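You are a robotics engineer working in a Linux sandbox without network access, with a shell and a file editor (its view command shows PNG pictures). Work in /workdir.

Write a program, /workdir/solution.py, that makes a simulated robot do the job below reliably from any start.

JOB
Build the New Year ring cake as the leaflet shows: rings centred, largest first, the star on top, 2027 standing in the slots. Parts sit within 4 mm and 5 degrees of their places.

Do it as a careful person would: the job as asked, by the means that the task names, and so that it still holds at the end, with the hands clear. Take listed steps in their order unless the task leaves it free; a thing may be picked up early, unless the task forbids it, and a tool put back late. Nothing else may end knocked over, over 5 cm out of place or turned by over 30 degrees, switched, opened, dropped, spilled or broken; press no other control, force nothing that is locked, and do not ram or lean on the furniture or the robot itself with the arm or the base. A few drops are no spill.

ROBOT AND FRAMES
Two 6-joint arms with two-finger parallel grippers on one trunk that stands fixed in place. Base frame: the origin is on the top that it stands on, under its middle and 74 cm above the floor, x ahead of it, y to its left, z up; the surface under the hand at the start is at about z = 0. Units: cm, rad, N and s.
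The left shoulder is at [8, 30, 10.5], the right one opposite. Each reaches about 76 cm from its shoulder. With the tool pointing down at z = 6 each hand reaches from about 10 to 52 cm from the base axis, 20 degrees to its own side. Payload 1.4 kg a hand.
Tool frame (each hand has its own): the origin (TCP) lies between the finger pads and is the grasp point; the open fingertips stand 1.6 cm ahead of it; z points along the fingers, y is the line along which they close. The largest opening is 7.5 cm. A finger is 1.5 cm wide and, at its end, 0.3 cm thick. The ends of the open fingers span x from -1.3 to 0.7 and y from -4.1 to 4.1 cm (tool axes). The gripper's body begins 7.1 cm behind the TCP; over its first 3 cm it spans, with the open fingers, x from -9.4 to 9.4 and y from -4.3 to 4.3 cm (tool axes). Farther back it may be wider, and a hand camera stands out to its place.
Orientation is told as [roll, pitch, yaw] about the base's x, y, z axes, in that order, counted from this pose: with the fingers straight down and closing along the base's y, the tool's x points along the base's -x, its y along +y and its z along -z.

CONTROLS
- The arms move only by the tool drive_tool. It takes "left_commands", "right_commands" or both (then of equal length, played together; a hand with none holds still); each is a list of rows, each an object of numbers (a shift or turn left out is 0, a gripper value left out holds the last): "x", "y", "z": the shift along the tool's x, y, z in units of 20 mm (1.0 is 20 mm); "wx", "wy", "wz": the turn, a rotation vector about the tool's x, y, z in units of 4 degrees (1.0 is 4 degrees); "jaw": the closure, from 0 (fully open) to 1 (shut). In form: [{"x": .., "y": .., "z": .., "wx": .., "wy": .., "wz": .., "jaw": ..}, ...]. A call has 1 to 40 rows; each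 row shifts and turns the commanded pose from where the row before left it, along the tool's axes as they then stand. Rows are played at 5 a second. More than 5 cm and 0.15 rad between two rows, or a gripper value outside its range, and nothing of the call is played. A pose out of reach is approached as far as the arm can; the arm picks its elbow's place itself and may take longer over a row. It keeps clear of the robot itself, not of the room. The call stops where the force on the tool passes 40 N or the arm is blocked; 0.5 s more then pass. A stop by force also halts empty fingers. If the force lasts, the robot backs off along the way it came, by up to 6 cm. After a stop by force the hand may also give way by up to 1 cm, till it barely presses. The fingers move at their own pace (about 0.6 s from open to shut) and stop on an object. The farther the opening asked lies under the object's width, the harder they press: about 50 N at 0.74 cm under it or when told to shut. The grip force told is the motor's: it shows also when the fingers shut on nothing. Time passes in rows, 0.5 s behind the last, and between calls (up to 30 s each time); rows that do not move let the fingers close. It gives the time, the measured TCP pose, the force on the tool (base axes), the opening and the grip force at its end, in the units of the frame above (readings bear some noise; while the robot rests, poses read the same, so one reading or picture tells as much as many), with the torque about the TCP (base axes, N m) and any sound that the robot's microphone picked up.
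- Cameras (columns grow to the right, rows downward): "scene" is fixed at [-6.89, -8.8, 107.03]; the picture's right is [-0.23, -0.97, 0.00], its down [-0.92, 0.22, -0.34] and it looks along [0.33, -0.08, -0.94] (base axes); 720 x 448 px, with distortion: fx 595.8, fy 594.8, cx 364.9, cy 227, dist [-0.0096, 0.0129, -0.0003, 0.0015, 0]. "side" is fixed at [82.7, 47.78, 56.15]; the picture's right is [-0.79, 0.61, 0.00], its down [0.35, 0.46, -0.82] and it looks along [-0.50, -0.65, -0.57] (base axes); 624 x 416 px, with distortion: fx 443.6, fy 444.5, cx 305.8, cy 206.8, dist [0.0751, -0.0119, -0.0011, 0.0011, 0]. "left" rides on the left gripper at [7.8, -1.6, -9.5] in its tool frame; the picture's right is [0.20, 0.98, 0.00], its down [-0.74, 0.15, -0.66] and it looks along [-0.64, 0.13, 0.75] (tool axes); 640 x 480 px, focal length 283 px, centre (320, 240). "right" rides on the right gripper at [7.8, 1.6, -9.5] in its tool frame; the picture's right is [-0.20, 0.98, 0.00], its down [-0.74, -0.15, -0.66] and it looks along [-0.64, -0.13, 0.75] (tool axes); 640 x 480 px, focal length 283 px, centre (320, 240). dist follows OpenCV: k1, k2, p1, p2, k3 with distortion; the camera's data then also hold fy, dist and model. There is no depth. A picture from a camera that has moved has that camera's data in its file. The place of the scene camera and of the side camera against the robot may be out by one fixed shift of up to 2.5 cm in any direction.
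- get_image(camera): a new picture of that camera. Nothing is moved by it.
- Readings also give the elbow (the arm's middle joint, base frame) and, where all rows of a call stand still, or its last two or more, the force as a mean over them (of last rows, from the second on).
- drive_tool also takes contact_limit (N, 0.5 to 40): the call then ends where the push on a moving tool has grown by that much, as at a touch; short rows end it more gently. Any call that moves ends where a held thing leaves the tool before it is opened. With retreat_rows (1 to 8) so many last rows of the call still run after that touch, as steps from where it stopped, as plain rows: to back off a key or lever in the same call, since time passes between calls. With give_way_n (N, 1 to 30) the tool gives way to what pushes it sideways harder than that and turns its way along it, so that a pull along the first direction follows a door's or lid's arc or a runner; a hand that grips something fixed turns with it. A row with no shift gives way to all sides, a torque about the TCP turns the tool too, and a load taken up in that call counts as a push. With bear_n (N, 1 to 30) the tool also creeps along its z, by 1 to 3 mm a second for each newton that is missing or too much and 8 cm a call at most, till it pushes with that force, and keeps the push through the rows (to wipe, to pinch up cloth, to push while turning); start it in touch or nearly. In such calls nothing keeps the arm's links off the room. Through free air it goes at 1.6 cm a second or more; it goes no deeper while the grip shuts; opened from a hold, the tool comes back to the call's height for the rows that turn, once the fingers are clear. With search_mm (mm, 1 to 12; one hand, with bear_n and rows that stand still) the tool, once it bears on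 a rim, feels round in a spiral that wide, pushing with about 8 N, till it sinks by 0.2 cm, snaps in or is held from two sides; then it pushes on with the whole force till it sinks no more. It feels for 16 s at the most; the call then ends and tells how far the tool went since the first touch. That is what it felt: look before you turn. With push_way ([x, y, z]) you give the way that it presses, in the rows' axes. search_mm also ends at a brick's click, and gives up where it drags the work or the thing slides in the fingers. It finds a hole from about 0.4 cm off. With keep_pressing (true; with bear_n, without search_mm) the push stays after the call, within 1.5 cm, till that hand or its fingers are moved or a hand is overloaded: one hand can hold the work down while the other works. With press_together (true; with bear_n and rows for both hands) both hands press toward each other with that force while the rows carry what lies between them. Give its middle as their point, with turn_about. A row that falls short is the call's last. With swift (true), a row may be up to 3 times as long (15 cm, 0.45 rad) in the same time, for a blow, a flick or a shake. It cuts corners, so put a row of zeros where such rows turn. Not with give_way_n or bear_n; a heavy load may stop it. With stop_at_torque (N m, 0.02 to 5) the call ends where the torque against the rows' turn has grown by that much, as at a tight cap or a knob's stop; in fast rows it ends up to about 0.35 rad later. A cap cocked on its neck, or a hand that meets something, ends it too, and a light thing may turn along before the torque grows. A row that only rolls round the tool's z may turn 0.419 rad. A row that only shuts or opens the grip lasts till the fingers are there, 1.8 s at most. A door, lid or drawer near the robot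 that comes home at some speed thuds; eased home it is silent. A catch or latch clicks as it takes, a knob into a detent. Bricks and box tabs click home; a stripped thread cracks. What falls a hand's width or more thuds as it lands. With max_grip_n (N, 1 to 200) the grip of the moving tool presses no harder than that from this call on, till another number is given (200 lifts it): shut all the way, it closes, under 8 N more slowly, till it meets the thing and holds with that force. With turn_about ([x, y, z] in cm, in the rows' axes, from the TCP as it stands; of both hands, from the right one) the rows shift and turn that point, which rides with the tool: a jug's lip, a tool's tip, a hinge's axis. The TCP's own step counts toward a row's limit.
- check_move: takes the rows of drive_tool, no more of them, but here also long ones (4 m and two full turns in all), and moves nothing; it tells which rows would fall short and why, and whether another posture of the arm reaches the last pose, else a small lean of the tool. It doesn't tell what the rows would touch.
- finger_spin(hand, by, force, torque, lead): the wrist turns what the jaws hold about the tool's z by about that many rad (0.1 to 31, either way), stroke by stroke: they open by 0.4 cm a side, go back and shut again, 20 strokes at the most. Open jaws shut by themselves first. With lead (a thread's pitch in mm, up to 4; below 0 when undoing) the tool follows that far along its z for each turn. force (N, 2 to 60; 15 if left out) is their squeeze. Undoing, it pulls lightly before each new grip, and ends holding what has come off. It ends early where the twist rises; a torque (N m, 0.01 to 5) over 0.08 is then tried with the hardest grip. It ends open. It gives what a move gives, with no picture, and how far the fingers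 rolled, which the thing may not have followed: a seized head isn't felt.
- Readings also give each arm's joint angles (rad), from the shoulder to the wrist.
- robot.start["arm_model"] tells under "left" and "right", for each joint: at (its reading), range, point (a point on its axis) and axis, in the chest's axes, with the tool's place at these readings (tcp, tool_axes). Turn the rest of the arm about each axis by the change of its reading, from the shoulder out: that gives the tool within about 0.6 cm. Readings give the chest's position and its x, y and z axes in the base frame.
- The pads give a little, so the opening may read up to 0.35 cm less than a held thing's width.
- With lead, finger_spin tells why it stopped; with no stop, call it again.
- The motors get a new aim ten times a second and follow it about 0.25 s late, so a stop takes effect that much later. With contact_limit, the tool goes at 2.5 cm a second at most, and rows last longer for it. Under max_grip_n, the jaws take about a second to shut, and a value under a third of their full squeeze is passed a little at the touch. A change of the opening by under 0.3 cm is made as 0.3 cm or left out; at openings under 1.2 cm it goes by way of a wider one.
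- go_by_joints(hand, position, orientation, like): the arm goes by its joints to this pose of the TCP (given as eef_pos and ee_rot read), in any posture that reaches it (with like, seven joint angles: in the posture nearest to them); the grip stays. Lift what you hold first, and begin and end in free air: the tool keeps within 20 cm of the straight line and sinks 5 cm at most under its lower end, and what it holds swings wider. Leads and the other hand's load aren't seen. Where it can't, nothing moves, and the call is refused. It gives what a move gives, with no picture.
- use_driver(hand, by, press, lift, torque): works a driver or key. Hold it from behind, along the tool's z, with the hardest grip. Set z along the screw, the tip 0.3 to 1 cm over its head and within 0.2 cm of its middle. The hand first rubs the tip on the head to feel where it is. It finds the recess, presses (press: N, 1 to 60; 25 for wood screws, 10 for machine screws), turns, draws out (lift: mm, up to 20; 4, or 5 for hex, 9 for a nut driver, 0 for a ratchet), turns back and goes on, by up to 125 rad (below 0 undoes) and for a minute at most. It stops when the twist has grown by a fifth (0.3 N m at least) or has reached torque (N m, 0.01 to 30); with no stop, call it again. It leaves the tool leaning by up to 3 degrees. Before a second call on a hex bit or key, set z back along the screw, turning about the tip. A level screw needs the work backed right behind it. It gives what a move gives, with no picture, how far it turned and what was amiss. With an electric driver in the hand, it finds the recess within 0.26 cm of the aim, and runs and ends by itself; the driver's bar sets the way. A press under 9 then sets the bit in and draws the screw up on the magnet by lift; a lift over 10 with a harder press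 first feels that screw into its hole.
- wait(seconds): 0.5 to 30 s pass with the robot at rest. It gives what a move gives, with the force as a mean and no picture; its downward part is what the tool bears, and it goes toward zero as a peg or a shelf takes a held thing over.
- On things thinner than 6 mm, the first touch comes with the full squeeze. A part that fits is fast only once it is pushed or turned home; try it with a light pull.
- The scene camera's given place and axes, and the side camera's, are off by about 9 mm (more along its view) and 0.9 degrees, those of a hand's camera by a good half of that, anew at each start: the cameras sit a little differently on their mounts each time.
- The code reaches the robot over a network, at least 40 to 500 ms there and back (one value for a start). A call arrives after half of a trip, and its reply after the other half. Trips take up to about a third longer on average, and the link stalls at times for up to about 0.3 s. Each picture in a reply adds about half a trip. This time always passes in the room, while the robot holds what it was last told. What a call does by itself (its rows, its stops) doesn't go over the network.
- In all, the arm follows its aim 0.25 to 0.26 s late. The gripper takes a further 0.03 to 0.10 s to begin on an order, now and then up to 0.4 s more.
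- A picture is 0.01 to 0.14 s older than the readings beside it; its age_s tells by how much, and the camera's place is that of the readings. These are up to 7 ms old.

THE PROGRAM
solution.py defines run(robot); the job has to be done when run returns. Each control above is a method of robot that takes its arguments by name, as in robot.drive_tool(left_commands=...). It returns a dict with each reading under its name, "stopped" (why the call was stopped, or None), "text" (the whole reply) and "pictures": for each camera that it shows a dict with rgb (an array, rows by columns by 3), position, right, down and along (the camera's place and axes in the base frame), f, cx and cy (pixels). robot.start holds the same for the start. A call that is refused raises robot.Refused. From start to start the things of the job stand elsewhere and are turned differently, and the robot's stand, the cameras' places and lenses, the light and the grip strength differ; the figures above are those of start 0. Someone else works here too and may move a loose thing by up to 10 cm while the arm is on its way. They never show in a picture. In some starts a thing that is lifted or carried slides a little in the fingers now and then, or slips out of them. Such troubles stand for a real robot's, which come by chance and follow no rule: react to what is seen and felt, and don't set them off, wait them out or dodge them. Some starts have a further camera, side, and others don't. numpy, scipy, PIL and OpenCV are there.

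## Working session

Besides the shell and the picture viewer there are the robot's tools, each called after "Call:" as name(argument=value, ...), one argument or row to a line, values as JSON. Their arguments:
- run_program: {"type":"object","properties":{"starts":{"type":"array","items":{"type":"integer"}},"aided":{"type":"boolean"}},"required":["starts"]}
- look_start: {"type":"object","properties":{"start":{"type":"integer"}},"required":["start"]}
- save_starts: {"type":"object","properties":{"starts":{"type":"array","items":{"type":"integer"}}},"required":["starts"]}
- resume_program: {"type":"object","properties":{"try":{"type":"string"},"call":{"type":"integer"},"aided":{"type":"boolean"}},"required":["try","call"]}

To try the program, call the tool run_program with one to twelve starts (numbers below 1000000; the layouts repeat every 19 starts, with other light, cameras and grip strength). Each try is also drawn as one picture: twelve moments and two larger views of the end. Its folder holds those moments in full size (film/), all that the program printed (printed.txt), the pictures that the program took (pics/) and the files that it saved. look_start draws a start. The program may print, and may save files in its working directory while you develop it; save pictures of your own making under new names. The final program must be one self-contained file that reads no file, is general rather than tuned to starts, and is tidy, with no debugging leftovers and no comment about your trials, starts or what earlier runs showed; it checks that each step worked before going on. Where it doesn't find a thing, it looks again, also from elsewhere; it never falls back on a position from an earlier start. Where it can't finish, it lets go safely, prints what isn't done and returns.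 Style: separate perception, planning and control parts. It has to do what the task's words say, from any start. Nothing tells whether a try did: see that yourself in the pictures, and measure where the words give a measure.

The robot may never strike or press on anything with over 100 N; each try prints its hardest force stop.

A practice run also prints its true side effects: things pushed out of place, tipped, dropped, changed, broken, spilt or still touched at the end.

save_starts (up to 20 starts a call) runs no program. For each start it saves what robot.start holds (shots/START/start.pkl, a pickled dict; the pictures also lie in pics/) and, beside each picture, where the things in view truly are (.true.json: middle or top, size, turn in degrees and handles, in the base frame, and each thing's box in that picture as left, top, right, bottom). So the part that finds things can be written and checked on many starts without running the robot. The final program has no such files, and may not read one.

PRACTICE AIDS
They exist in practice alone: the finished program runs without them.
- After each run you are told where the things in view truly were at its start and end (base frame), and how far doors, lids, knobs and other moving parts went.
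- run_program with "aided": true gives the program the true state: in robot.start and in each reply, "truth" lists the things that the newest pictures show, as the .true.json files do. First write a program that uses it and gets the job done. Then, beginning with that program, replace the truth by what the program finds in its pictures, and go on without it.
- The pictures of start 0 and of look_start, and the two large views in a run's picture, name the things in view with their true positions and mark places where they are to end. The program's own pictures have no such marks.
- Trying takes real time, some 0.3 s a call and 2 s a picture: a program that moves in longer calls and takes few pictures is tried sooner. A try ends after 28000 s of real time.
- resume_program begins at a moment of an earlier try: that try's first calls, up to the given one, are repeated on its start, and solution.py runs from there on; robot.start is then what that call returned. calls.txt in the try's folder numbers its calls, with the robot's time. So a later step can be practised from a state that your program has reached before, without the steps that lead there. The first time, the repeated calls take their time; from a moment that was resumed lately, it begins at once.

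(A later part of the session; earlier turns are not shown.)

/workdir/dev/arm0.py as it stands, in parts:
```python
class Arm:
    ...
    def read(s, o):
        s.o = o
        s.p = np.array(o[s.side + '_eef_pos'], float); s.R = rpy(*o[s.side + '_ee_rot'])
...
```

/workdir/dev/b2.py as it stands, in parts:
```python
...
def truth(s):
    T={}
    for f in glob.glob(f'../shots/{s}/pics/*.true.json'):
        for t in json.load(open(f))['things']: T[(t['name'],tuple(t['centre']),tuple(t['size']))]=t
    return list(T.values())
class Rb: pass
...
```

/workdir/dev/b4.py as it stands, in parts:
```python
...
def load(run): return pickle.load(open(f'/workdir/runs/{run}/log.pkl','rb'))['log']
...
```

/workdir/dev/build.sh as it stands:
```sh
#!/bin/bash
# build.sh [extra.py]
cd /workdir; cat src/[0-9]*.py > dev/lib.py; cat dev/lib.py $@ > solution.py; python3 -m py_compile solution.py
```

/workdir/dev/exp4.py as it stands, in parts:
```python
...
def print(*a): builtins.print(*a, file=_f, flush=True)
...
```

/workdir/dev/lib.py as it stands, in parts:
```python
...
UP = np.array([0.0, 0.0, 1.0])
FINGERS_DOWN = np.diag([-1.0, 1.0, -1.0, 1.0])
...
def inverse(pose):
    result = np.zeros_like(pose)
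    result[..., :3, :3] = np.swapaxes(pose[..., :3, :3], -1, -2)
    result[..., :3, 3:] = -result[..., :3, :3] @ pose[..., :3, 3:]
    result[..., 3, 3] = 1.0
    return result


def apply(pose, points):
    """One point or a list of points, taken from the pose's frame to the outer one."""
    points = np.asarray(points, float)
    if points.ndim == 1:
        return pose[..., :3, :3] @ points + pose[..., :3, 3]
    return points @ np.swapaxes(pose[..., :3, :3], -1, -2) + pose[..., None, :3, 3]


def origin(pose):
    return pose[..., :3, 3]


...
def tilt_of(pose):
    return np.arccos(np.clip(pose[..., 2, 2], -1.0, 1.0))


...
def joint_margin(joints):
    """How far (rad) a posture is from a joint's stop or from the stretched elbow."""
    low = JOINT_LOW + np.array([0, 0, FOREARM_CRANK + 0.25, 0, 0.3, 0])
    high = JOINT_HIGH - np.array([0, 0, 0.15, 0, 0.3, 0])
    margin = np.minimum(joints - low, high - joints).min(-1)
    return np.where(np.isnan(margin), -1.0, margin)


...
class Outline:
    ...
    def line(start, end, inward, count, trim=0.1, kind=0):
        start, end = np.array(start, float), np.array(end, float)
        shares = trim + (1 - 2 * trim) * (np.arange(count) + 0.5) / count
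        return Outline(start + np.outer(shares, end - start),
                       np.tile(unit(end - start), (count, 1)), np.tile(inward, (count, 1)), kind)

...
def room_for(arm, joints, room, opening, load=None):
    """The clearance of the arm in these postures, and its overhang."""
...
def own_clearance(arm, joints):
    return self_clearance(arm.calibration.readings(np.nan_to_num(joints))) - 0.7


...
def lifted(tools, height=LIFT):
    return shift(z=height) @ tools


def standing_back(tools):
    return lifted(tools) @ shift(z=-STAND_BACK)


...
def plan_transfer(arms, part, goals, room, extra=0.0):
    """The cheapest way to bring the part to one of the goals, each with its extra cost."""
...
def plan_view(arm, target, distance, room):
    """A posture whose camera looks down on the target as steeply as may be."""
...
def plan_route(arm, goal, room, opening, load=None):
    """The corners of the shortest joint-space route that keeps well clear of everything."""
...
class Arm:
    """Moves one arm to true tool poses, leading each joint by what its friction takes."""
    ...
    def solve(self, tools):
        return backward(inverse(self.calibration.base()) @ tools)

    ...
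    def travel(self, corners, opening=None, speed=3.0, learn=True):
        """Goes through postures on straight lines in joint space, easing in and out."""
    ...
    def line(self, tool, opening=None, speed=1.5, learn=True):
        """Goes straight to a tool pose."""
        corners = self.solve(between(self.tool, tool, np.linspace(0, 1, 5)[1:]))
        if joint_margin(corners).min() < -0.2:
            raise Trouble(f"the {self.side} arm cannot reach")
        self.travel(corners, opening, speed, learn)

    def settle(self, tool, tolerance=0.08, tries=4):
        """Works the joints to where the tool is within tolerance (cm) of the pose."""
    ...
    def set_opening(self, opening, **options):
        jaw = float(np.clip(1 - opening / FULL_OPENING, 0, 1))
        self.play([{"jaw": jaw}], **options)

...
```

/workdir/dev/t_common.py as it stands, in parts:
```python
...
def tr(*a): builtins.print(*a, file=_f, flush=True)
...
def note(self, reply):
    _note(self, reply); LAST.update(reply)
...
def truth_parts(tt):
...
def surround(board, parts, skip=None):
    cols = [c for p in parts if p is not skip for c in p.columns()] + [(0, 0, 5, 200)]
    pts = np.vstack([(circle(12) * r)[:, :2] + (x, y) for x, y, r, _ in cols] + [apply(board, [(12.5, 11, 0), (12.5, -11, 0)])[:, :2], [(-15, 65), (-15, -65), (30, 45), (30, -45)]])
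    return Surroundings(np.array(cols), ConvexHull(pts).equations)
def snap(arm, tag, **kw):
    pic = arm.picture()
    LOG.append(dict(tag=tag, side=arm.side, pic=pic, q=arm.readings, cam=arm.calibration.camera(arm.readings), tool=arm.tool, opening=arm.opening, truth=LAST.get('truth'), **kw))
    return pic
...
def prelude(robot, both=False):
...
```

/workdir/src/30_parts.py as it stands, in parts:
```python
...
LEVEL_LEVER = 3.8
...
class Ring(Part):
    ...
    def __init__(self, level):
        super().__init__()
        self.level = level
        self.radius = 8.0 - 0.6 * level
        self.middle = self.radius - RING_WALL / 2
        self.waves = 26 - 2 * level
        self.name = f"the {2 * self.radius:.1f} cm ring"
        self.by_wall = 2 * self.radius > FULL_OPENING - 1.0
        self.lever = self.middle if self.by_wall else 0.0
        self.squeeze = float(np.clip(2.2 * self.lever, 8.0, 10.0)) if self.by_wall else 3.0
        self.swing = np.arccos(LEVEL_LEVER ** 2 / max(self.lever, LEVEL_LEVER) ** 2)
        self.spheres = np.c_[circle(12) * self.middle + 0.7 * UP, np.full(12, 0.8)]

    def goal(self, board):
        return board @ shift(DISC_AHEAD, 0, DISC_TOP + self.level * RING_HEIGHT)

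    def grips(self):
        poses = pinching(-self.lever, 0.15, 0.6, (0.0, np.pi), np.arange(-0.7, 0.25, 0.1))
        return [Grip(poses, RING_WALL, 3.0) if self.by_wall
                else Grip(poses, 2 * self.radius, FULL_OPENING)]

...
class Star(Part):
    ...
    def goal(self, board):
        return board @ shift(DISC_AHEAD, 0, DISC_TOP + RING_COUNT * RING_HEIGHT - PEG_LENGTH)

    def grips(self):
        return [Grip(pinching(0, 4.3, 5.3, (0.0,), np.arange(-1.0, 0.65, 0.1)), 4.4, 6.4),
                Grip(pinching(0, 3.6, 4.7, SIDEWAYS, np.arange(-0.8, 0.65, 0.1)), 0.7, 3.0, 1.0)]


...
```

```bash
cd /workdir && cat dev/t12.py && cat runs/019_start17/trace.txt | cut -c1-220 | head -50; cat runs/014_start5/trace.txt | cut -c1-200 | head -40
```

```text
import random
def goto_ring(a, board, parts, p):
    p.pose = shift(*LAST['truth'][p.i]['centre'][:2], .4)
    t = plan_transfer(a, p, p.goal(board), surround(board, parts, p)); G, A = t.grasp, t.start
    if not np.isfinite(t.cost): return None
    a.travel(plan_route(a, a.solve(standing_back(A @ G)), surround(board, parts), p.opening), opening=p.opening)
    f = fit_ring(a.look(), p, around(A), [1, 1, .3, .02, .02]); A[:3, 3] = origin(f.pose); T = A @ G
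    a.line(lifted(T, 2.0)); a.settle(lifted(T, 2.0), .15); a.line(T, learn=False); a.settle(T, .12, 2)
    return T

MODES = ((1.0, 200), (1.05, 200), (0, 12), (0.8, 15), (0.8, 10))
def main(robot):
    L, a, board, parts = prelude(robot)
    rnd = random.Random(int(abs(robot.start['right_eef_pos'][0]) * 100))
    for p in parts[:7]:
        T = goto_ring(a, board, parts, p)
        if T is None: continue
        for k in range(8):
            w, lim = rnd.choice(MODES); fz = rnd.choice((1, 3))
            t0 = LAST['time']; S = []; bad = False; dt = 0
            try:
                a.set_opening(w, max_grip_n=lim); dt = LAST['time'] - t0
                for n in range(5):
                    if n: a.play([{'z': 0.0}], max_grip_n=fz)
                    S.append('%.2f/%-2.0f' % (a.opening, LAST['right_grip_force'])); bad |= LAST['right_grip_force'] > 35 or LAST['right_grip_force'] < .7
            except Trouble as e: S.append('TROUBLE'); bad = True
            tr('%.2f %3d f%d' % (w, lim, fz), 'r%d' % p.level, '%.1f' % dt, *S, 'BAD' * bad)
            a.set_opening(2.6, max_grip_n=200)
            if bad: break
        a.line(lifted(T)); a.line(standing_back(T))
    tr(LAST['truth'][p.i])
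cal 0.9680851063829787 [ 7.99  1.93 -9.4 ] [0.9, 0.76, 0.8, 0.96, 0.9, 0.89, 1.0, 0.9, 0.9] [-0.69  0.08] [-0.12  0.08 -0.43 -1.5   0.06 -1.32]
1.05 200 f1 r0 1.1 1.34/16 1.28/4  1.28/4  1.28/4  1.28/4  
0.80  15 f3 r0 1.7 1.39/11 1.33/4  1.33/3  1.33/3  1.33/3  
1.05 200 f3 r0 1.0 1.34/16 1.29/4  1.29/4  1.29/4  1.29/4  
1.05 200 f1 r0 1.0 1.33/20 1.29/5  1.28/5  1.28/4  1.28/4  
0.00  12 f1 r0 1.7 1.39/11 1.34/4  1.33/3  1.33/3  1.33/3  
1.05 200 f3 r0 1.7 1.22/9  1.22/5  1.22/5  1.22/5  1.22/5  
1.05 200 f1 r0 1.1 1.33/15 1.28/4  1.28/4  1.28/4  1.28/4  
0.00  12 f3 r0 2.3 1.38/10 1.33/4  1.33/3  1.31/4  1.31/3  
1.05 200 f3 r1 1.1 1.34/16 1.28/5  1.28/4  1.28/4  1.28/4  
1.00 200 f3 r1 1.0 1.29/19 1.22/5  1.22/5  1.22/5  1.22/5  
1.05 200 f1 r1 1.1 1.33/16 1.26/4  1.26/4  1.26/4  1.26/4  
0.80  15 f1 r1 1.7 1.39/10 1.33/4  1.33/3  1.33/3  1.33/3  
1.05 200 f1 r1 1.1 1.31/14 1.26/4  1.26/4  1.26/4  1.26/5  
0.80  10 f1 r1 1.7 1.39/11 1.34/3  1.33/3  1.33/2  1.33/2  
0.00  12 f1 r1 1.6 1.39/10 1.34/3  1.33/3  1.33/3  1.33/2  
0.80  15 f3 r1 1.7 1.39/10 1.33/3  1.33/3  1.33/3  1.33/3  
1.05 200 f1 r2 1.1 1.26/12 1.19/3  1.19/3  1.19/4  1.19/4  
1.00 200 f1 r2 1.6 1.17/12 1.14/4  1.16/5  1.16/5  1.16/5  
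1.00 200 f3 r2 1.0 1.22/18 1.16/5  1.16/4  1.16/5  1.16/5  
0.80  10 f3 r2 1.6 1.31/10 1.24/3  1.22/3  1.22/3  1.22/3  
0.80  10 f1 r2 1.6 1.38/10 1.29/3  1.29/4  1.29/3  1.29/4  
1.05 200 f3 r2 1.1 1.29/15 1.21/4  1.22/4  1.22/4  1.22/4  
0.80  10 f3 r2 2.2 1.34/6  1.31/4  1.29/4  1.29/4  1.28/3  
0.80  15 f3 r2 2.0 1.38/10 1.31/3  1.29/3  1.29/3  1.29/3  
0.00  12 f1 r3 1.9 1.29/13 1.17/2  1.19/2  1.19/3  1.19/3  
1.00 200 f1 r3 1.3 1.22/13 1.16/4  1.16/4  1.16/4  1.16/4  
1.05 200 f1 r3 1.0 1.26/10 1.17/2  1.17/3  1.17/3  1.17/3  
0.80  10 f1 r3 1.7 1.26/9  1.19/3  1.19/3  1.19/3  1.19/3  
1.05 200 f1 r3 1.1 1.26/12 1.16/3  1.17/3  1.17/4  1.17/4  
1.05 200 f3 r3 1.1 1.22/11 1.16/3  1.16/4  1.16/4  1.16/3  
1.05 200 f3 r3 1.0 1.24/12 TROUBLE BAD
1.05 200 f3 r4 1.1 1.31/15 1.26/4  1.26/5  1.26/5  1.26/5  
0.00  12 f1 r4 1.7 1.39/9  1.33/4  1.33/3  1.33/4  1.33/3  
0.80  15 f1 r4 1.6 1.41/10 1.33/3  1.33/3  1.33/3  1.33/3  
0.00  12 f3 r4 1.7 1.39/9  1.33/3  1.33/3  1.33/3  1.33/3  
0.80  15 f3 r4 1.7 1.39/9  1.33/3  1.33/3  1.33/3  1.33/4  
0.00  12 f3 r4 1.6 1.39/9  1.33/3  1.33/3  1.33/3  1.33/3  
0.80  15 f1 r4 1.7 1.38/9  1.29/3  1.29/3  1.29/3  1.29/3  
0.80  10 f1 r4 1.7 1.38/9  1.31/3  1.29/4  1.29/3  1.29/3  
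1.00 200 f1 r5 1.5 1.17/13 1.16/5  1.17/5  1.17/5  1.17/5  
0.00  12 f1 r5 1.9 1.29/8  1.22/3  1.22/3  1.22/3  1.22/4  
0.00  12 f3 r5 1.7 1.33/8  1.26/5  1.26/3  1.24/4  1.24/4  
1.00 200 f3 r5 1.0 1.22/17 1.17/5  1.17/4  1.17/5  1.17/5  
1.05 200 f3 r5 1.0 1.26/11 1.19/4  1.19/4  1.19/4  1.19/5  
0.80  10 f3 r5 1.7 1.31/8  1.26/5  1.22/4  1.22/3  1.22/4  
1.00 200 f3 r5 1.7 1.16/9  1.14/6  1.16/5  1.16/5  1.16/5  
0.00  12 f1 r5 1.9 1.33/8  1.22/3  1.24/3  1.24/3  1.24/3  
0.80  15 f1 r6 2.5 1.22/14 1.14/4  1.14/4  1.14/4  1.14/3  
0.80  15 f3 r6 1.9 1.22/10 1.00/3  1.02/5  1.02/4  1.02/4  
cal 0.9893617021276596 [ 8.16  1.02 -9.51] [1.0, 0.85, 0.93, 0.91, 0.99, 0.88, 1.0, 0.87, 0.95] [0.32 0.28] [ 0.01  0.07  0.46  0.7   0.45 -3.15]
ring 0 cost 2.5 pitch 0.3 swing 65 yaws [-135.  150.  180.]
    seen 0.93 0.84 [-0.05 -0.28  0.22] [-0.04  0.29  0.13]
    shut 1.22/6  [-14.2  34.2] T0 z0.5 | lower  | fit 0.76/153 s 0.86 roll -0 err [0.   0.05 0.26]
    up 1.19/4  [-11.3  31.5] T64 z7.4 | lower  | fit 0.73/147 s 0.86 roll 0 err [0.01 0.07 0.33]
    over 1.19/4  [-2.2 -3.4] T65 z7.7 | lower  | fit 0.84/169 s 0.85 roll 1 err [-0.2  -0.03 -0.17]
    down 1.16/4  [ 0.  -0.1] T0 z1.2 | lower  | fit 0.39/78 s 0.88 roll -3 err [-0.84  0.51  0.01]
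    hover 1.16/4  [ 1.  -0.2] T0 z1.2 | lower  | fit 0.83/166 s 0.89 roll 0 err [-0.05 -0.21 -0.22]
    hover 1.13/5  [0. 0.] T0 z1.3 | lower  | fit 0.41/81 s 0.87 roll -4 err [-0.71  0.4   0.05]
    low 1.13/4  [ 0.7 -0.2] T0 z1.2 | lower  | fit 0.80/162 s 0.87 roll 0 err [-0.05 -0.1  -0.25]
    open 2.54/0  [ 0.7 -0.2] T0 z1.2 | lower 
    checks 0.73 [ 0.64 -0.15 -0.03] 0.67 [ 0.71 -0.22 -0.02]
   stack [ 0.7 -0.2] T0 z1.2
ring 1 cost 4.5 pitch 0.3 swing 60 yaws [135. 165. 180.]
    seen 0.91 0.89 [ 0.01  0.32 -0.07] [ 0.08 -0.21 -0.03]
    shut 1.22/5  [ -2.3 -36.7] T0 z0.4 | lower [ 0.7 -0.2] T0 z1.2 | fit 0.78/152 s 0.86 roll 0 err [-0.16  0.05 -0.01]
    up 1.19/4  [ -4.7 -38.5] T62 z6.5 | lower [ 0.7 -0.2] T0 z1.2 | fit 0.83/161 s 0.87 roll -1 err [-0.07 -0.02  0.12]
    over 1.19/4  [-1.6 -5.1] T60 z8.5 | lower [ 0.7 -0.2] T0 z1.2 | fit 0.81/157 s 0.85 roll -1 err [-0.19  0.16 -0.13]
    down 1.16/5  [-0.6 -2.1] T1 z2.6 | lower [ 0.7 -0.2] T0 z1.2 | fit 0.47/95 s 0.85 roll -0 err [-0.01  0.07 -0.36]
    hover 1.13/4  [-0.1  0. ] T5 z2.5 | lower [ 0.7 -0.2] T0 z1.2 | fit 0.59/116 s 0.86 roll -3 err [-0.05 -0.06 -0.12]
    hover 1.13/4  [-0.1  0.1] T5 z2.5 | lower [ 0.8 -0.1] T0 z1.2 | fit 0.63/125 s 0.86 roll -3 err [ 0.04 -0.15 -0.21]
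    low 1.16/4  [-0.1  0. ] T4 z2.5 | lower [ 0.8 -0.1] T0 z1.2 | fit 0.65/128 s 0.87 roll -1 err [-0.    0.05 -0.27]
    open 2.46/0  [-0.3  0.1] T0 z2.6 | lower [ 0.8 -0.1] T0 z1.2
    checks 0.61 [-0.36  0.13 -0.07] 0.69 [-0.32  0.09 -0.08]
   stack [ 0.8 -0.1] T0 z1.2 | [-0.3  0.1] T0 z2.6
ring 2 cost 2.2 pitch 0.3 swing 53 yaws [-150. -180.  180.]
    seen 0.92 0.88 [-0.08 -0.15  0.03] [ 0.1  -0.03  0.  ]
    shut 1.30/4  [ 1.6 22.7] T0 z0.4 | lower [-0.3  0.1] T0 z2.6 | fit 0.82/150 s 0.87 roll 0 err [-0.09  0.04  0.14]
    up 1.24/4  [ 2.5 20.7] T54 z6.7 | lower [-0.3  0.1] T0 z2.6 | fit 0.71/131 s 0.86 roll -1 err [0.08 0.01 0.05]
    over 1.24/4  [-0.1 -4.2] T53 z9.4 | lower [-0.3  0.1] T0 z2.6 | fit 0.76/140 s 0.84 roll -1 err [-0.13 -0.01 -0.07]
    down 1.24/3  [ 0.1 -2. ] T0 z4.0 | lower [-0.3  0.1] T0 z2.6 | fit 0.49/91 s 0.87 roll 1 err [-0.01  0.05 -0.14]
    hover 1.24/4  [-0.1  0. ] T1 z4.0 | lower [-0.3  0.1] T0 z2.6 | fit 0.46/85 s 0.87 roll -3 err [ 0.   -0.02 -0.41]
    low 1.24/4  [-0.1  0. ] T1 z4.0 | lower [-0.3  0.1] T0 z2.6 | fit 0.41/75 s 0.86 roll -4 err [ 0.02  0.   -0.55]
    open 2.54/0  [-0.1  0. ] T0 z4.0 | lower [-0.3  0.1] T0 z2.6
    checks 0.62 [-0.17 -0.   -0.06] 0.61 [-0.13  0.01 -0.08]
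   stack [ 0.8 -0.1] T0 z1.2 | [-0.3  0.1] T0 z2.6 | [-0.1  0. ] T0 z4.0
ring 3 cost 1.6 pitch 0.2 swing 42 yaws [ 135. -180.  180.]
    seen 0.91 0.91 [ 0.01  0.32 -0.14] [ 0.11 -0.06 -0.  ]
    shut 1.24/6  [-14.4 -23.1] T1 z0.5 | lower [-0.1  0. ] T0 z4.0 | fit 0.81/136 s 0.84 roll 1 err [-0.23 -0.07 -0.24]
    up 1.22/5  [-15.7 -24.2] T43 z5.2 | lower [-0.1  0. ] T0 z4.0 | fit 0.83/139 s 0.85 roll -1 err [ 0.12  0.08 -0.13]
```

```bash
cd /workdir && python3 - <<'E'
import re
s=open('src/30_parts.py').read()
s=s.replace("self.swing = np.arccos(LEVEL_LEVER ** 2 / max(self.lever, LEVEL_LEVER) ** 2)","self.swing = min(np.arccos(LEVEL_LEVER ** 2 / max(self.lever, LEVEL_LEVER) ** 2), 1.15)")
open('src/30_parts.py','w').write(s)
E
dev/build.sh; cd dev; cat > b14.py <<'E'
from b2 import *
s=int(sys.argv[1]);k=int(sys.argv[2])
r=Rb();r.start=pickle.load(open(f'../shots/{s}/start.pkl','rb'))
board,parts=truth_parts(truth(s))
patch=surround(board,parts).patch
for p in parts[:k]: p.pose=p.goal(board)
p=parts[k];room=surround(board,parts,p);room.patch=patch
a=Arm(r,sys.argv[3] if sys.argv[3:] else 'right')
for grip in p.grips():
  print('grip',grip.width,grip.opening)
  for g in grip.poses:
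    pit=np.arctan2(g[2,0],-g[2,2]); yaw=np.arctan2(-g[0,1],g[1,1])
    row='yaw %4.1f pit %4.1f '%(yaw,pit)
    if abs(yaw)>3: continue
    for P in (p.pose,p.goal(board)):
      row+=' ||'
      for T in (P@g,lifted(P@g),standing_back(P@g)):
        j=a.solve(T);m=joint_margin(j);c,o=room_for(a,j,room,grip.opening)
        row+=' m%5.2f c%4.1f s%4.1f |'%(m,c,own_clearance(a,j))
    print(row)
E
python3 b14.py 14 13
```

```text
grip 3.13 4.43
yaw -0.0 pit -0.8  || m-0.47 c 1.9 s-7.8 | m-0.56 c 4.4 s-6.0 | m-0.99 c 7.9 s-5.0 | || m 0.14 c 0.4 s-2.7 | m 0.24 c 2.0 s-3.9 | m 0.38 c 6.7 s-5.2 |
yaw -0.0 pit -0.7  || m 0.08 c 3.3 s-5.7 | m 0.16 c 5.8 s-4.2 | m-0.89 c 9.6 s-4.9 | || m 0.21 c 0.4 s-3.4 | m 0.31 c 2.1 s-3.9 | m 0.46 c 6.8 s-3.5 |
yaw -0.0 pit -0.6  || m 0.19 c 4.1 s-5.6 | m 0.26 c 6.6 s-5.2 | m-0.48 c10.2 s-2.9 | || m 0.29 c 0.3 s-3.5 | m 0.39 c 2.2 s-3.2 | m 0.51 c 7.0 s-1.7 |
yaw -0.0 pit -0.5  || m 0.26 c 4.2 s-5.3 | m 0.27 c 6.7 s-4.9 | m 0.07 c10.2 s-2.4 | || m 0.36 c 0.2 s-3.1 | m 0.46 c 2.2 s-2.2 | m 0.46 c 7.0 s-0.0 |
yaw -0.0 pit -0.4  || m 0.29 c 4.2 s-4.9 | m 0.27 c 6.7 s-4.5 | m 0.08 c10.3 s-2.0 | || m 0.44 c 0.2 s-2.2 | m 0.53 c 2.3 s-1.0 | m 0.41 c 7.0 s 1.7 |
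yaw -0.0 pit -0.3  || m 0.32 c 4.3 s-4.5 | m 0.26 c 6.8 s-4.0 | m 0.07 c10.3 s-1.5 | || m 0.51 c 0.1 s-1.1 | m 0.56 c 2.3 s 0.3 | m 0.35 c 5.5 s 3.1 |
yaw -0.0 pit -0.2  || m 0.34 c 4.3 s-4.6 | m 0.25 c 6.8 s-3.5 | m 0.06 c10.3 s-1.0 | || m 0.58 c 0.1 s 0.1 | m 0.50 c 2.3 s 1.6 | m 0.29 c 4.0 s 3.9 |
yaw -0.0 pit -0.1  || m 0.33 c 4.3 s-4.2 | m 0.23 c 6.8 s-3.0 | m 0.04 c10.3 s-0.6 | || m 0.54 c 0.0 s 1.4 | m 0.43 c 2.1 s 2.9 | m 0.23 c 2.6 s 4.5 |
yaw -0.0 pit -0.0  || m 0.32 c 4.3 s-3.8 | m 0.22 c 6.8 s-2.5 | m 0.03 c10.2 s-0.2 | || m 0.47 c-0.0 s 2.7 | m 0.36 c 1.1 s 4.1 | m 0.16 c 1.3 s 4.9 |
yaw -0.0 pit  0.1  || m 0.30 c 4.2 s-3.2 | m 0.20 c 6.6 s-2.1 | m 0.01 c10.2 s 0.2 | || m 0.40 c-0.9 s 4.0 | m 0.30 c 0.2 s 4.5 | m 0.10 c 0.1 s 5.1 |
yaw -0.0 pit  0.2  || m 0.28 c 3.1 s-2.7 | m 0.17 c 5.5 s-1.8 | m-0.01 c 9.6 s 0.4 | || m 0.33 c-1.4 s 4.6 | m 0.23 c-0.8 s 4.7 | m 0.03 c-0.9 s 5.1 |
yaw -0.0 pit  0.3  || m 0.26 c 2.0 s-2.3 | m 0.15 c 4.4 s-1.5 | m-0.03 c 8.4 s 0.7 | || m 0.26 c-2.2 s 4.8 | m 0.17 c-1.3 s 4.7 | m-0.03 c-1.7 s 5.0 |
yaw -0.0 pit  0.4  || m 0.24 c 1.0 s-1.9 | m 0.12 c 3.4 s-1.2 | m-0.06 c 6.2 s 0.9 | || m 0.19 c-3.3 s 4.9 | m 0.10 c-2.7 s 4.7 | m-0.10 c-2.4 s 4.8 |
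yaw -0.0 pit  0.5  || m 0.21 c-0.0 s-1.5 | m 0.10 c 2.4 s-1.0 | m-0.08 c 4.2 s 1.0 | || m 0.13 c-4.1 s 4.8 | m 0.03 c-4.0 s 4.5 | m-0.16 c-3.5 s 4.4 |
yaw -0.0 pit  0.6  || m 0.18 c-0.8 s-1.4 | m 0.07 c 1.4 s-1.0 | m-0.11 c 2.4 s 1.0 | || m 0.07 c-4.4 s 4.6 | m-0.02 c-4.4 s 4.2 | m-0.22 c-3.9 s 3.9 |
grip 0.8 2.6
yaw -1.6 pit -0.8  || m-0.52 c-1.3 s-3.7 | m-0.52 c 0.9 s-2.8 | m-0.65 c 5.2 s 0.2 | || m-0.20 c 0.1 s 6.0 | m-0.20 c 1.6 s 6.5 | m-0.34 c 5.9 s 7.6 |
yaw -1.6 pit -0.7  || m-0.40 c-0.2 s-3.9 | m-0.40 c 2.2 s-2.9 | m-0.55 c 6.6 s 0.6 | || m-0.08 c 0.7 s 5.9 | m-0.08 c 2.7 s 6.4 | m-0.22 c 5.8 s 8.2 |
yaw -1.6 pit -0.6  || m-0.25 c 1.1 s-4.1 | m-0.25 c 3.5 s-2.9 | m-0.43 c 8.0 s 1.1 | || m 0.03 c 1.6 s 5.8 | m 0.03 c 3.7 s 6.4 | m-0.12 c 5.6 s 8.7 |
yaw -1.6 pit -0.5  || m-0.09 c 2.3 s-4.3 | m-0.10 c 4.8 s-2.9 | m-0.29 c 9.3 s 1.4 | || m 0.14 c 2.2 s 5.7 | m 0.14 c 3.8 s 6.3 | m-0.07 c 5.6 s 8.7 |
yaw -1.6 pit -0.4  || m 0.05 c 3.6 s-4.5 | m-0.04 c 6.0 s-3.0 | m-0.24 c10.5 s 1.4 | || m 0.24 c 2.3 s 5.6 | m 0.19 c 3.9 s 6.2 | m-0.02 c 5.6 s 8.6 |
yaw -1.6 pit -0.3  || m 0.10 c 4.7 s-4.6 | m 0.00 c 7.2 s-3.0 | m-0.18 c11.1 s 1.4 | || m 0.33 c 2.4 s 5.6 | m 0.23 c 4.0 s 6.2 | m 0.02 c 5.5 s 8.5 |
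yaw -1.6 pit -0.2  || m 0.13 c 5.2 s-4.6 | m 0.04 c 7.7 s-3.0 | m-0.14 c11.5 s 1.4 | || m 0.36 c 2.5 s 5.5 | m 0.26 c 4.1 s 6.1 | m 0.06 c 5.5 s 8.4 |
yaw -1.6 pit -0.1  || m 0.16 c 5.2 s-4.6 | m 0.07 c 7.7 s-3.0 | m-0.10 c11.7 s 1.3 | || m 0.38 c 2.6 s 5.5 | m 0.28 c 4.2 s 6.0 | m 0.08 c 5.7 s 8.3 |
yaw -1.6 pit -0.0  || m 0.18 c 5.1 s-4.6 | m 0.08 c 7.6 s-3.1 | m-0.09 c11.8 s 1.3 | || m 0.40 c 2.7 s 5.4 | m 0.29 c 4.2 s 6.0 | m 0.10 c 6.0 s 8.2 |
yaw -1.6 pit  0.1  || m 0.19 c 5.1 s-4.6 | m 0.09 c 7.6 s-3.1 | m-0.09 c12.0 s 1.1 | || m 0.41 c 2.8 s 5.4 | m 0.30 c 4.2 s 5.9 | m 0.10 c 6.4 s 8.1 |
yaw -1.6 pit  0.2  || m 0.19 c 4.9 s-4.6 | m 0.09 c 7.4 s-3.2 | m-0.09 c12.0 s 0.9 | || m 0.41 c 2.7 s 5.4 | m 0.30 c 4.2 s 5.9 | m 0.10 c 6.9 s 7.9 |
yaw -1.6 pit  0.3  || m 0.20 c 4.6 s-4.6 | m 0.09 c 7.1 s-3.4 | m-0.09 c11.9 s 0.7 | || m 0.41 c 2.7 s 5.4 | m 0.30 c 4.0 s 5.8 | m 0.10 c 7.4 s 7.8 |
yaw -1.6 pit  0.4  || m 0.20 c 4.3 s-4.6 | m 0.08 c 6.8 s-3.5 | m-0.10 c11.4 s 0.5 | || m 0.41 c 2.6 s 5.4 | m 0.30 c 4.0 s 5.8 | m 0.09 c 7.4 s 7.7 |
yaw -1.6 pit  0.5  || m 0.20 c 4.1 s-4.5 | m 0.08 c 6.6 s-3.6 | m-0.11 c11.0 s 0.2 | || m 0.40 c 2.5 s 5.4 | m 0.29 c 3.8 s 5.7 | m 0.07 c 7.5 s 7.5 |
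yaw -1.6 pit  0.6  || m 0.20 c 3.8 s-4.5 | m 0.07 c 6.3 s-3.8 | m-0.11 c10.4 s-0.2 | || m 0.39 c 2.1 s 5.4 | m 0.28 c 3.6 s 5.7 | m 0.06 c 7.5 s 7.2 |
yaw  1.6 pit -0.8  || m-0.47 c 2.8 s-4.2 | m-0.47 c 5.3 s-3.3 | m-0.62 c 8.7 s 0.1 | || m-0.03 c 3.0 s 5.4 | m-0.03 c 5.0 s 5.8 | m-0.21 c 7.7 s 7.7 |
yaw  1.6 pit -0.7  || m-0.34 c 4.2 s-4.4 | m-0.34 c 6.7 s-3.2 | m-0.51 c10.5 s 0.6 | || m 0.09 c 3.4 s 5.4 | m 0.09 c 5.0 s 5.8 | m-0.11 c 7.1 s 7.8 |
yaw  1.6 pit -0.6  || m-0.18 c 4.9 s-4.5 | m-0.18 c 7.4 s-3.2 | m-0.37 c11.6 s 0.9 | || m 0.21 c 3.2 s 5.3 | m 0.18 c 5.0 s 5.8 | m-0.06 c 6.6 s 7.8 |
yaw  1.6 pit -0.5  || m 0.01 c 5.0 s-4.6 | m-0.08 c 7.5 s-3.2 | m-0.28 c11.9 s 1.0 | || m 0.32 c 2.9 s 5.3 | m 0.22 c 5.0 s 5.9 | m-0.01 c 6.2 s 7.9 |
yaw  1.6 pit -0.4  || m 0.07 c 5.1 s-4.7 | m-0.02 c 7.6 s-3.2 | m-0.22 c12.2 s 1.1 | || m 0.35 c 2.7 s 5.3 | m 0.25 c 4.8 s 5.9 | m 0.03 c 6.0 s 8.0 |
yaw  1.6 pit -0.3  || m 0.12 c 5.2 s-4.8 | m 0.03 c 7.7 s-3.1 | m-0.17 c12.4 s 1.2 | || m 0.38 c 2.4 s 5.4 | m 0.27 c 4.5 s 5.9 | m 0.07 c 5.9 s 8.1 |
yaw  1.6 pit -0.2  || m 0.15 c 5.2 s-4.7 | m 0.06 c 7.7 s-3.1 | m-0.12 c12.4 s 1.3 | || m 0.39 c 2.2 s 5.4 | m 0.29 c 4.3 s 6.0 | m 0.09 c 5.6 s 8.1 |
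yaw  1.6 pit -0.1  || m 0.18 c 5.2 s-4.7 | m 0.09 c 7.7 s-3.1 | m-0.09 c12.2 s 1.3 | || m 0.40 c 1.9 s 5.4 | m 0.30 c 4.0 s 6.0 | m 0.10 c 5.5 s 8.2 |
yaw  1.6 pit -0.0  || m 0.19 c 5.1 s-4.6 | m 0.10 c 7.6 s-3.1 | m-0.08 c11.7 s 1.3 | || m 0.41 c 1.7 s 5.5 | m 0.30 c 3.8 s 6.1 | m 0.10 c 5.6 s 8.3 |
yaw  1.6 pit  0.1  || m 0.20 c 5.1 s-4.6 | m 0.10 c 7.6 s-3.1 | m-0.08 c11.1 s 1.2 | || m 0.40 c 1.4 s 5.6 | m 0.30 c 3.5 s 6.1 | m 0.10 c 5.5 s 8.3 |
yaw  1.6 pit  0.2  || m 0.20 c 4.1 s-4.5 | m 0.10 c 6.6 s-3.1 | m-0.08 c10.4 s 1.1 | || m 0.40 c 1.2 s 5.7 | m 0.29 c 3.2 s 6.1 | m 0.09 c 5.5 s 8.3 |
yaw  1.6 pit  0.3  || m 0.20 c 3.0 s-4.4 | m 0.09 c 5.5 s-3.2 | m-0.09 c 9.8 s 0.9 | || m 0.38 c 1.2 s 5.7 | m 0.28 c 2.9 s 6.2 | m 0.07 c 5.6 s 8.3 |
yaw  1.6 pit  0.4  || m 0.20 c 2.0 s-4.3 | m 0.09 c 4.5 s-3.3 | m-0.09 c 8.9 s 0.8 | || m 0.37 c 1.2 s 5.8 | m 0.26 c 2.7 s 6.2 | m 0.05 c 5.8 s 8.3 |
yaw  1.6 pit  0.5  || m 0.20 c 1.0 s-4.3 | m 0.08 c 3.5 s-3.4 | m-0.10 c 7.8 s 0.6 | || m 0.35 c 0.8 s 5.8 | m 0.24 c 2.6 s 6.2 | m 0.03 c 6.0 s 8.3 |
yaw  1.6 pit  0.6  || m 0.20 c 0.2 s-4.3 | m 0.07 c 2.5 s-3.6 | m-0.11 c 6.5 s 0.2 | || m 0.33 c-0.2 s 5.8 | m 0.22 c 2.3 s 6.1 | m 0.01 c 5.9 s 8.2 |
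```

```bash
cd /workdir && cat dev/t13.py dev/c2.py; cat runs/022_start14/trace.txt | cut -c1-200 | head -40
```

```text
import re
def main(robot):
    a = Arm(robot, 'right')
    a.anchor(a.solve(upright(30, -30, 10) @ FINGERS_DOWN))
    def check(T, r):
        way = [forward(a.aim)] + [inverse(a.foot) @ t for t in (shift(24 - r) @ T, T)]
        rows = [dict(zip(("x", "y", "z", "wx", "wy", "wz"), (to_step(inverse(p) @ q) / np.repeat([2.0, np.radians(4)], 3)).tolist())) for p, q in zip(way, way[1:])]
        return robot.check_move(right_commands=rows)['text']
    for z in (5.5, 9):
      for yaw in (0, .4, .8, 1.2, 1.57, -1.57):
        out = []
        for pitch in (-.9, -.6, -.3, 0, .3, .6, .9):
            T = upright(6 + 6, -30, z, yaw) @ turn('y', pitch) @ FINGERS_DOWN
            t = check(T, 6); m = re.search(r'row ([\d, ]+) \(row \d: (.*?); short by ([\d.]+) cm and ([\d.]+)', t)
            out.append('%-22s' % ('ok' if not m else '%s %s %.1f/%.2f' % (m[1].replace(', ', ''), m[2][-8:], 6 + float(m[3]), float(m[4]))))
        tr(z, '%5.2f' % yaw, *out)
from lib import *
import re,glob
np.set_printoptions(precision=2, suppress=True, linewidth=200)
P=[];tags=[]
for line in open(glob.glob('../runs/022*/trace.txt')[0]):
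    z,yaw=map(float,line.split()[:2])
    for pitch,m in zip((-.9,-.6,-.3,0,.3,.6,.9),re.findall(r"(\d+) (t's body|houlder\)) ([\d.]+)/([\d.]+)",line)):
        if m[1]=="t's body": P.append(upright(float(m[2]),0,z,yaw)@turn('y',pitch)@FINGERS_DOWN); tags.append((z,yaw,pitch,float(m[2])))
P=np.array(P); J=backward(P); F=link_frames(J)
def clear(x,detail=False):
    Rs,a,Ru,w,x0,x1,zr,rc,dc,rw,xw=x
    cam=apply(nominal_mount('right'),(0,0,-dc))
    S=np.array([(xx,s*w,zr,1.7) for xx in (x0,(x0+x1)/2,x1) for s in (-1,0,1)]+[(*cam,rc),(3.5,0,-10.5,rw),(xw,0,-12,4.0),(-4.4,0,-17,4.5)])
    C=apply(F[6],S[:,:3]); L=apply(inverse(F[1])[:,None],C[:,:,None])[:,:,0]
    d1=np.hypot(np.hypot(L[...,0],L[...,2]),np.maximum(np.abs(L[...,1])-a,0))-Rs
    d2=np.hypot(np.hypot(L[...,0],L[...,1]),np.minimum(L[...,2],0))-Ru
    d=np.minimum(d1,d2)-S[:,3]
    return (d.min(1),d.argmin(1),(d1-S[:,3]).min(1)>(d2-S[:,3]).min(1)) if detail else d.min(1)
x0=np.array([4,1.5,3.5,4.9,-7.8,-1,-7.2,2.5,1.2,2.8,-4.4]); best=None
rs=np.random.default_rng(0)
for k in range(30):
    r=least_squares(lambda x:np.r_[clear(x),.15*(x-x0)],x0+rs.normal(size=11)*.7)
    if best is None or r.cost<best.cost: best=r
print(best.x, best.cost); d,i,u=clear(best.x,True); print(np.std(d), np.abs(d).max())
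print([(t,round(float(a),1),int(b),int(c)) for t,a,b,c in zip(tags,d,i,u) if abs(a)>.4])
5.5  0.00 2 t's body 20.1/0.00   2 t's body 21.2/0.00   2 t's body 18.9/0.00   2 t's body 15.1/0.00   2 t's body 10.9/0.00   12 houlder) 6.3/0.05   12 houlder) 8.0/0.42  
5.5  0.40 2 t's body 19.4/0.00   2 t's body 20.6/0.00   2 t's body 18.0/0.00   2 t's body 14.9/0.00   2 t's body 11.4/0.00   2 t's body 9.4/0.00    12 houlder) 7.8/0.44  
5.5  0.80 2 t's body 16.7/0.00   2 t's body 13.6/0.00   2 t's body 12.5/0.00   2 t's body 11.2/0.00   2 t's body 10.7/0.00   2 t's body 9.3/0.00    12 houlder) 7.3/0.40  
5.5  1.20 2 houlder) 15.1/0.00   2 t's body 14.1/0.00   2 t's body 13.7/0.00   2 t's body 12.6/0.00   2 t's body 11.4/0.00   2 t's body 10.0/0.00   2 t's body 9.2/0.00   
5.5  1.57 12 houlder) 6.2/0.07   2 t's body 13.0/0.00   2 t's body 13.1/0.00   2 t's body 13.1/0.00   2 t's body 12.7/0.00   2 t's body 12.4/0.00   2 t's body 11.5/0.00  
5.5 -1.57 12 houlder) 6.2/0.07   2 houlder) 12.9/0.00   2 t's body 13.3/0.00   2 t's body 13.3/0.00   2 t's body 13.0/0.00   2 t's body 12.5/0.00   2 t's body 11.6/0.00  
9  0.00 2 t's body 22.2/0.00   2 t's body 20.8/0.00   2 t's body 16.5/0.00   2 t's body 11.5/0.00   2 t's body 9.1/0.00    12 houlder) 6.2/0.19   12 houlder) 6.4/0.51  
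9  0.40 2 t's body 21.2/0.00   2 t's body 19.7/0.00   2 t's body 15.8/0.00   2 t's body 10.9/0.00   2 t's body 9.5/0.00    12 houlder) 6.2/0.21   12 houlder) 6.5/0.54  
9  0.80 2 t's body 13.5/0.00   2 t's body 11.7/0.00   2 t's body 11.1/0.00   2 t's body 10.2/0.00   2 t's body 9.8/0.00    12 houlder) 6.1/0.10   12 houlder) 6.4/0.59  
9  1.20 2 houlder) 15.1/0.00   2 t's body 12.8/0.00   2 t's body 12.2/0.00   2 t's body 11.5/0.00   2 t's body 10.7/0.00   2 t's body 10.3/0.00   12 houlder) 6.1/0.44  
9  1.57 12 houlder) 6.1/0.07   2 houlder) 12.8/0.00   2 t's body 12.0/0.00   2 t's body 11.7/0.00   2 t's body 11.7/0.00   2 t's body 12.1/0.00   2 t's body 12.2/0.00  
9 -1.57 12 houlder) 6.1/0.07   2 houlder) 12.8/0.00   2 t's body 12.0/0.00   2 t's body 12.0/0.00   2 t's body 11.7/0.00   2 t's body 11.8/0.00   2 t's body 11.9/0.00  
```

```bash
cd /workdir/dev && ls ../runs/005_start16 ../runs/005_start16/pics | head -60; python3 - <<'E'
import pickle
d=pickle.load(open('s16.pkl','rb'))
print(type(d), len(d)); 
print({k:type(v) for k,v in (d[0].items() if isinstance(d,list) else d.items())})
E
sed -n 1,30p a10.py
```

```text
../runs/005_start16:
calls.txt
film
film.png
log.pkl
pics
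printed.txt
solution.py
trace.txt

../runs/005_start16/pics:
000_left.json
000_left.png
000_right.json
000_right.png
000_scene.json
000_scene.png
000_side.json
000_side.png
005_right.json
005_right.png
010_right.json
010_right.png
015_right.json
015_right.png
021_right.json
021_right.png
026_right.json
026_right.png
031_right.json
031_right.png
035_right.json
035_right.png
040_right.json
040_right.png
045_right.json
045_right.png
050_right.json
050_right.png
054_right.json
054_right.png
059_right.json
059_right.png
064_right.json
064_right.png
069_right.json
069_right.png
074_right.json
074_right.png
079_right.json
079_right.png
084_right.json
084_right.png
088_right.json
088_right.png
096_left.json
096_left.png
100_left.json
100_left.png
105_left.json
<class 'list'> 2
{'run': <class 'str'>, 'side': <class 'str'>, 'L': <class 'list'>, 'M': <class 'numpy.ndarray'>, 'k': <class 'kin.Kin'>, 'Tb': <class 'numpy.ndarray'>, 'x': <class 'numpy.ndarray'>, 'truth': <class 'list'>}
from vis0 import *
np.set_printoptions(precision=1,suppress=True,linewidth=170)
D=pickle.load(open('../runs/006_start4/log.pkl','rb'));L=D['log']
C=np.array([e['qs'][-1] for e in L])*1000;Q=np.array([e['q'] for e in L])*1000;tags=np.array([e['tag'] for e in L])
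im=np.full((900,1800,3),255,'u1')
for h,sl in enumerate((slice(0,61),slice(74,135))):
    c,q=C[sl],Q[sl]
    for j in range(6):
        lag=(c-q)[:,j];dq=np.diff(q[:,j]);out=''
        for name in('dahl','ep'):
            def pred(x,dq):
                b,d,s=x;l=lag[:-1]-b
                if name=='dahl': t=d*np.sign(dq);return b+t+(l-t)*np.exp(-np.abs(dq)/s)
                return b+np.clip(l+dq*d/s,-d,d)
            def inv_(x):
                lo,hi=np.full(60,-300.),np.full(60,300.)
                for _ in range(40):
                    m=(lo+hi)/2;f=q[:-1,j]+m+pred(x,m)-c[1:,j];lo=np.where(f<0,m,lo);hi=np.where(f<0,hi,m)
                return m
            s=least_squares(lambda x:inv_(x)-dq,[0,10,3.],loss='soft_l1',diff_step=1e-3);r=s.fun
            small=np.abs(inv_(s.x))<4
            out+=f' {name} {s.x} rms {r.std():.1f} med {np.median(np.abs(r)):.1f} small {r[small].std():.1f} |'
        print(h,j,out)
        for i in range(60):
            sg=np.sign(c[i+1,j]-c[i,j]); b=s.x[0]
            cv2.circle(im,(int(300*j+20+min(270,8*sg*dq[i])),int(450*h+300-12*sg*(lag[i+1]-b))),3,(0,0,255) if sg*(lag[i]-b)>0 else (255,0,0),-1)
        cv2.line(im,(300*j+20,450*h+300),(300*j+290,450*h+300),(0,0,0));cv2.line(im,(300*j+20,450*h+60),(300*j+20,450*h+420),(0,0,0))
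cv2.imwrite('../v/a.png',im)
```

```bash
cd /workdir && cat > dev/t14.py <<'E'
def main(robot):
    L, a, board, parts = prelude(robot)
    room0 = surround(board, parts)
    def room(skip=None):
        r = surround(board, parts, skip); r.patch = room0.patch; return r
    def tp(p): t = LAST['truth'][p.i]; return '%s T%d Y%d z%.2f' % (np.array(t['centre'][:2]) - origin(goal)[:2], t['tilt'], t['yaw'] + 90, t['foot_top_z'][0])
    def st(tag): tr('   ', tag, '%.2f/%-2.0f' % (a.opening, LAST['right_grip_force']), tp(p), np.array(LAST['right_ft_force']))
    def V(tag): snap(a, tag, part=p.i, goal=goal, board=board, pose=p.pose); st(tag)
    for k, p in enumerate(parts[10:]):
        goal = p.goal(board) if k else p.pose
        a.travel(plan_route(a, plan_view(a, apply(p.pose, 3 * UP), 18, room()), room(), 7.5), opening=7.5); V('view')
        grips = p.grips(); p.grips = lambda: [grips[(0, 0, 1, 1, 0)[k]]]
        t = plan_transfer([a], p, goal @ p.symmetries, room(p)); G, A, B = t.grasp, t.start, t.goal
        tr(p.name, 'cost %.1f pitch %.1f width %.1f' % (t.cost, tilt_of(G @ FINGERS_DOWN), t.grip.width))
        if not np.isfinite(t.cost): continue
        T = A @ G
        a.travel(plan_route(a, a.solve(standing_back(T)), room(), t.grip.opening), opening=t.grip.opening); V('before')
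        a.line(lifted(T)); a.settle(lifted(T), .1); V('near')
        a.line(T, learn=False); a.settle(T, .1, 2); V('at')
        try:
            a.set_opening(0, max_grip_n=12); st('shut'); a.note(robot.wait(seconds=1)); V('shut')
            g = inverse(A) @ a.tool
            a.line(lifted(a.tool, 3.0)); V('up')
            load = np.c_[apply(inverse(g), p.spheres[:, :3]), p.spheres[:, 3]]
            T = B @ g
            a.travel(plan_route(a, a.solve(lifted(T, 3.0)), room(p), t.grip.width, load), speed=2.5); V('over')
            a.line(lifted(T, 1.3)); a.settle(lifted(T, 1.3), .05); V('hover')
            a.line(lifted(T, 0.0), speed=.5, learn=False); V('low')
            a.settle(lifted(T, -0.1), .05, 1); V('low')
        except Trouble as e: tr(e)
        a.set_opening(t.grip.opening, max_grip_n=200); st('open')
        T = a.tool; a.line(lifted(T)); a.line(standing_back(T)); p.pose = B; V('placed')
    goal = board
    a.travel(plan_route(a, plan_view(a, apply(board, (-10, 0, 3)), 22, room()), room(), 7.5), opening=7.5); V('end')
E
dev/build.sh dev/t_common.py dev/t14.py
```

```text
(no output)
```

Call:
run_program(
  starts=[5,16],
  aided=true,
)

```text
start 5: the program ran to its end; ended at 243 s after 188 calls; force stops 0; side effects: none; picture: runs/023_start5/film.png
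truly, at the start (base frame, cm): slate cake board middle [41.5, -21.0, 1.0], turned -90.0 degrees; almond ring middle [29.1, 12.5, 1.1], turned -88.0 degrees; almond ring middle [41.9, -58.0, 1.1], turned -96.0 degrees; almond ring middle [45.8, 1.5, 1.1], turned -88.0 degrees; almond ring middle [29.8, -44.1, 1.1], turned -96.0 degrees; almond ring middle [22.8, -58.2, 1.1], turned -96.0 degrees; almond ring middle [48.3, 16.4, 1.1], turned -88.0 degrees; almond ring middle [29.1, 12.5, 1.1], turned -88.0 degrees; almond ring middle [41.9, -58.0, 1.1], turned -96.0 degrees; almond ring middle [45.8, 1.5, 1.1], turned -88.0 degrees; almond ring middle [29.8, -44.1, 1.1], turned -96.0 degrees; chocolate star topper middle [25.9, -2.6, 3.9], turned -88.0 degrees; chocolate figure two middle [21.8, -18.6, 3.7], turned -86.0 degrees; chocolate figure zero middle [22.5, -30.6, 3.7], turned -86.0 degrees; chocolate figure two middle [22.1, -24.5, 3.7], turned -86.0 degrees; chocolate figure seven middle [21.4, -12.7, 3.7], turned -86.0 degrees
truly, at the end (base frame, cm): slate cake board middle [41.5, -21.0, 1.0], turned -90.0 degrees; almond ring middle [29.1, 12.5, 1.1], turned -88.0 degrees; almond ring middle [41.9, -58.0, 1.1], turned -96.0 degrees; almond ring middle [45.8, 1.5, 1.1], turned -88.0 degrees; almond ring middle [29.8, -44.1, 1.1], turned -96.0 degrees; almond ring middle [22.8, -58.2, 1.1], turned -96.0 degrees; almond ring middle [48.3, 16.4, 1.1], turned -88.0 degrees; almond ring middle [29.1, 12.5, 1.1], turned -88.0 degrees; almond ring middle [41.9, -58.0, 1.1], turned -96.0 degrees; almond ring middle [45.8, 1.5, 1.1], turned -88.0 degrees; almond ring middle [29.8, -44.1, 1.1], turned -96.0 degrees; chocolate star topper middle [25.9, -2.6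, 3.9], turned -88.0 degrees; chocolate figure two middle [31.3, -13.5, 4.1], turned -90.0 degrees; chocolate figure zero middle [31.4, -18.5, 4.1], turned -90.0 degrees; chocolate figure two middle [33.8, -23.4, 2.0], turned -90.0 degrees; chocolate figure seven middle [31.2, -28.8, 4.4], turned -90.0 degrees

start 16: the program ran to its end; ended at 229 s after 174 calls; force stops 0; side effects: none; picture: runs/023_start16/film.png
truly, at the start (base frame, cm): slate cake board middle [41.5, -21.0, 1.0], turned -90.0 degrees; almond ring middle [28.0, 13.0, 1.1], turned -90.0 degrees; almond ring middle [49.7, -55.8, 1.1], turned -81.0 degrees; almond ring middle [44.4, 1.6, 1.1], turned -90.0 degrees; almond ring middle [34.4, -45.5, 1.1], turned -81.0 degrees; almond ring middle [31.3, -60.9, 1.1], turned -81.0 degrees; almond ring middle [47.3, 16.4, 1.1], turned -90.0 degrees; almond ring middle [28.0, 13.0, 1.1], turned -90.0 degrees; almond ring middle [49.7, -55.8, 1.1], turned -81.0 degrees; almond ring middle [44.4, 1.6, 1.1], turned -90.0 degrees; almond ring middle [34.4, -45.5, 1.1], turned -81.0 degrees; chocolate star topper middle [24.4, -2.0, 3.9], turned -90.0 degrees; chocolate figure two middle [25.0, -17.4, 3.7], turned -89.0 degrees; chocolate figure zero middle [25.3, -29.4, 3.7], turned -89.0 degrees; chocolate figure two middle [25.1, -23.4, 3.7], turned -89.0 degrees; chocolate figure seven middle [24.9, -11.4, 3.7], turned -89.0 degrees
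truly, at the end (base frame, cm): slate cake board middle [41.5, -21.0, 1.0], turned -90.0 degrees; almond ring middle [28.0, 13.0, 1.1], turned -90.0 degrees; almond ring middle [49.7, -55.8, 1.1], turned -81.0 degrees; almond ring middle [44.4, 1.6, 1.1], turned -90.0 degrees; almond ring middle [34.4, -45.5, 1.1], turned -81.0 degrees; almond ring middle [31.3, -60.9, 1.1], turned -81.0 degrees; almond ring middle [47.3, 16.4, 1.1], turned -90.0 degrees; almond ring middle [28.0, 13.0, 1.1], turned -90.0 degrees; almond ring middle [49.7, -55.8, 1.1], turned -81.0 degrees; almond ring middle [44.4, 1.6, 1.1], turned -90.0 degrees; almond ring middle [34.4, -45.5, 1.1], turned -81.0 degrees; chocolate star topper middle [24.4, -2.1, 3.9], turned -90.0 degrees; chocolate figure two middle [31.3, -13.5, 4.1], turned -90.0 degrees; chocolate figure zero middle [31.3, -18.6, 4.1], turned -91.0 degrees; chocolate figure two middle [31.2, -23.4, 4.1], turned -90.0 degrees; chocolate figure seven middle [34.2, -28.8, 2.0], turned -100.0 degrees
```

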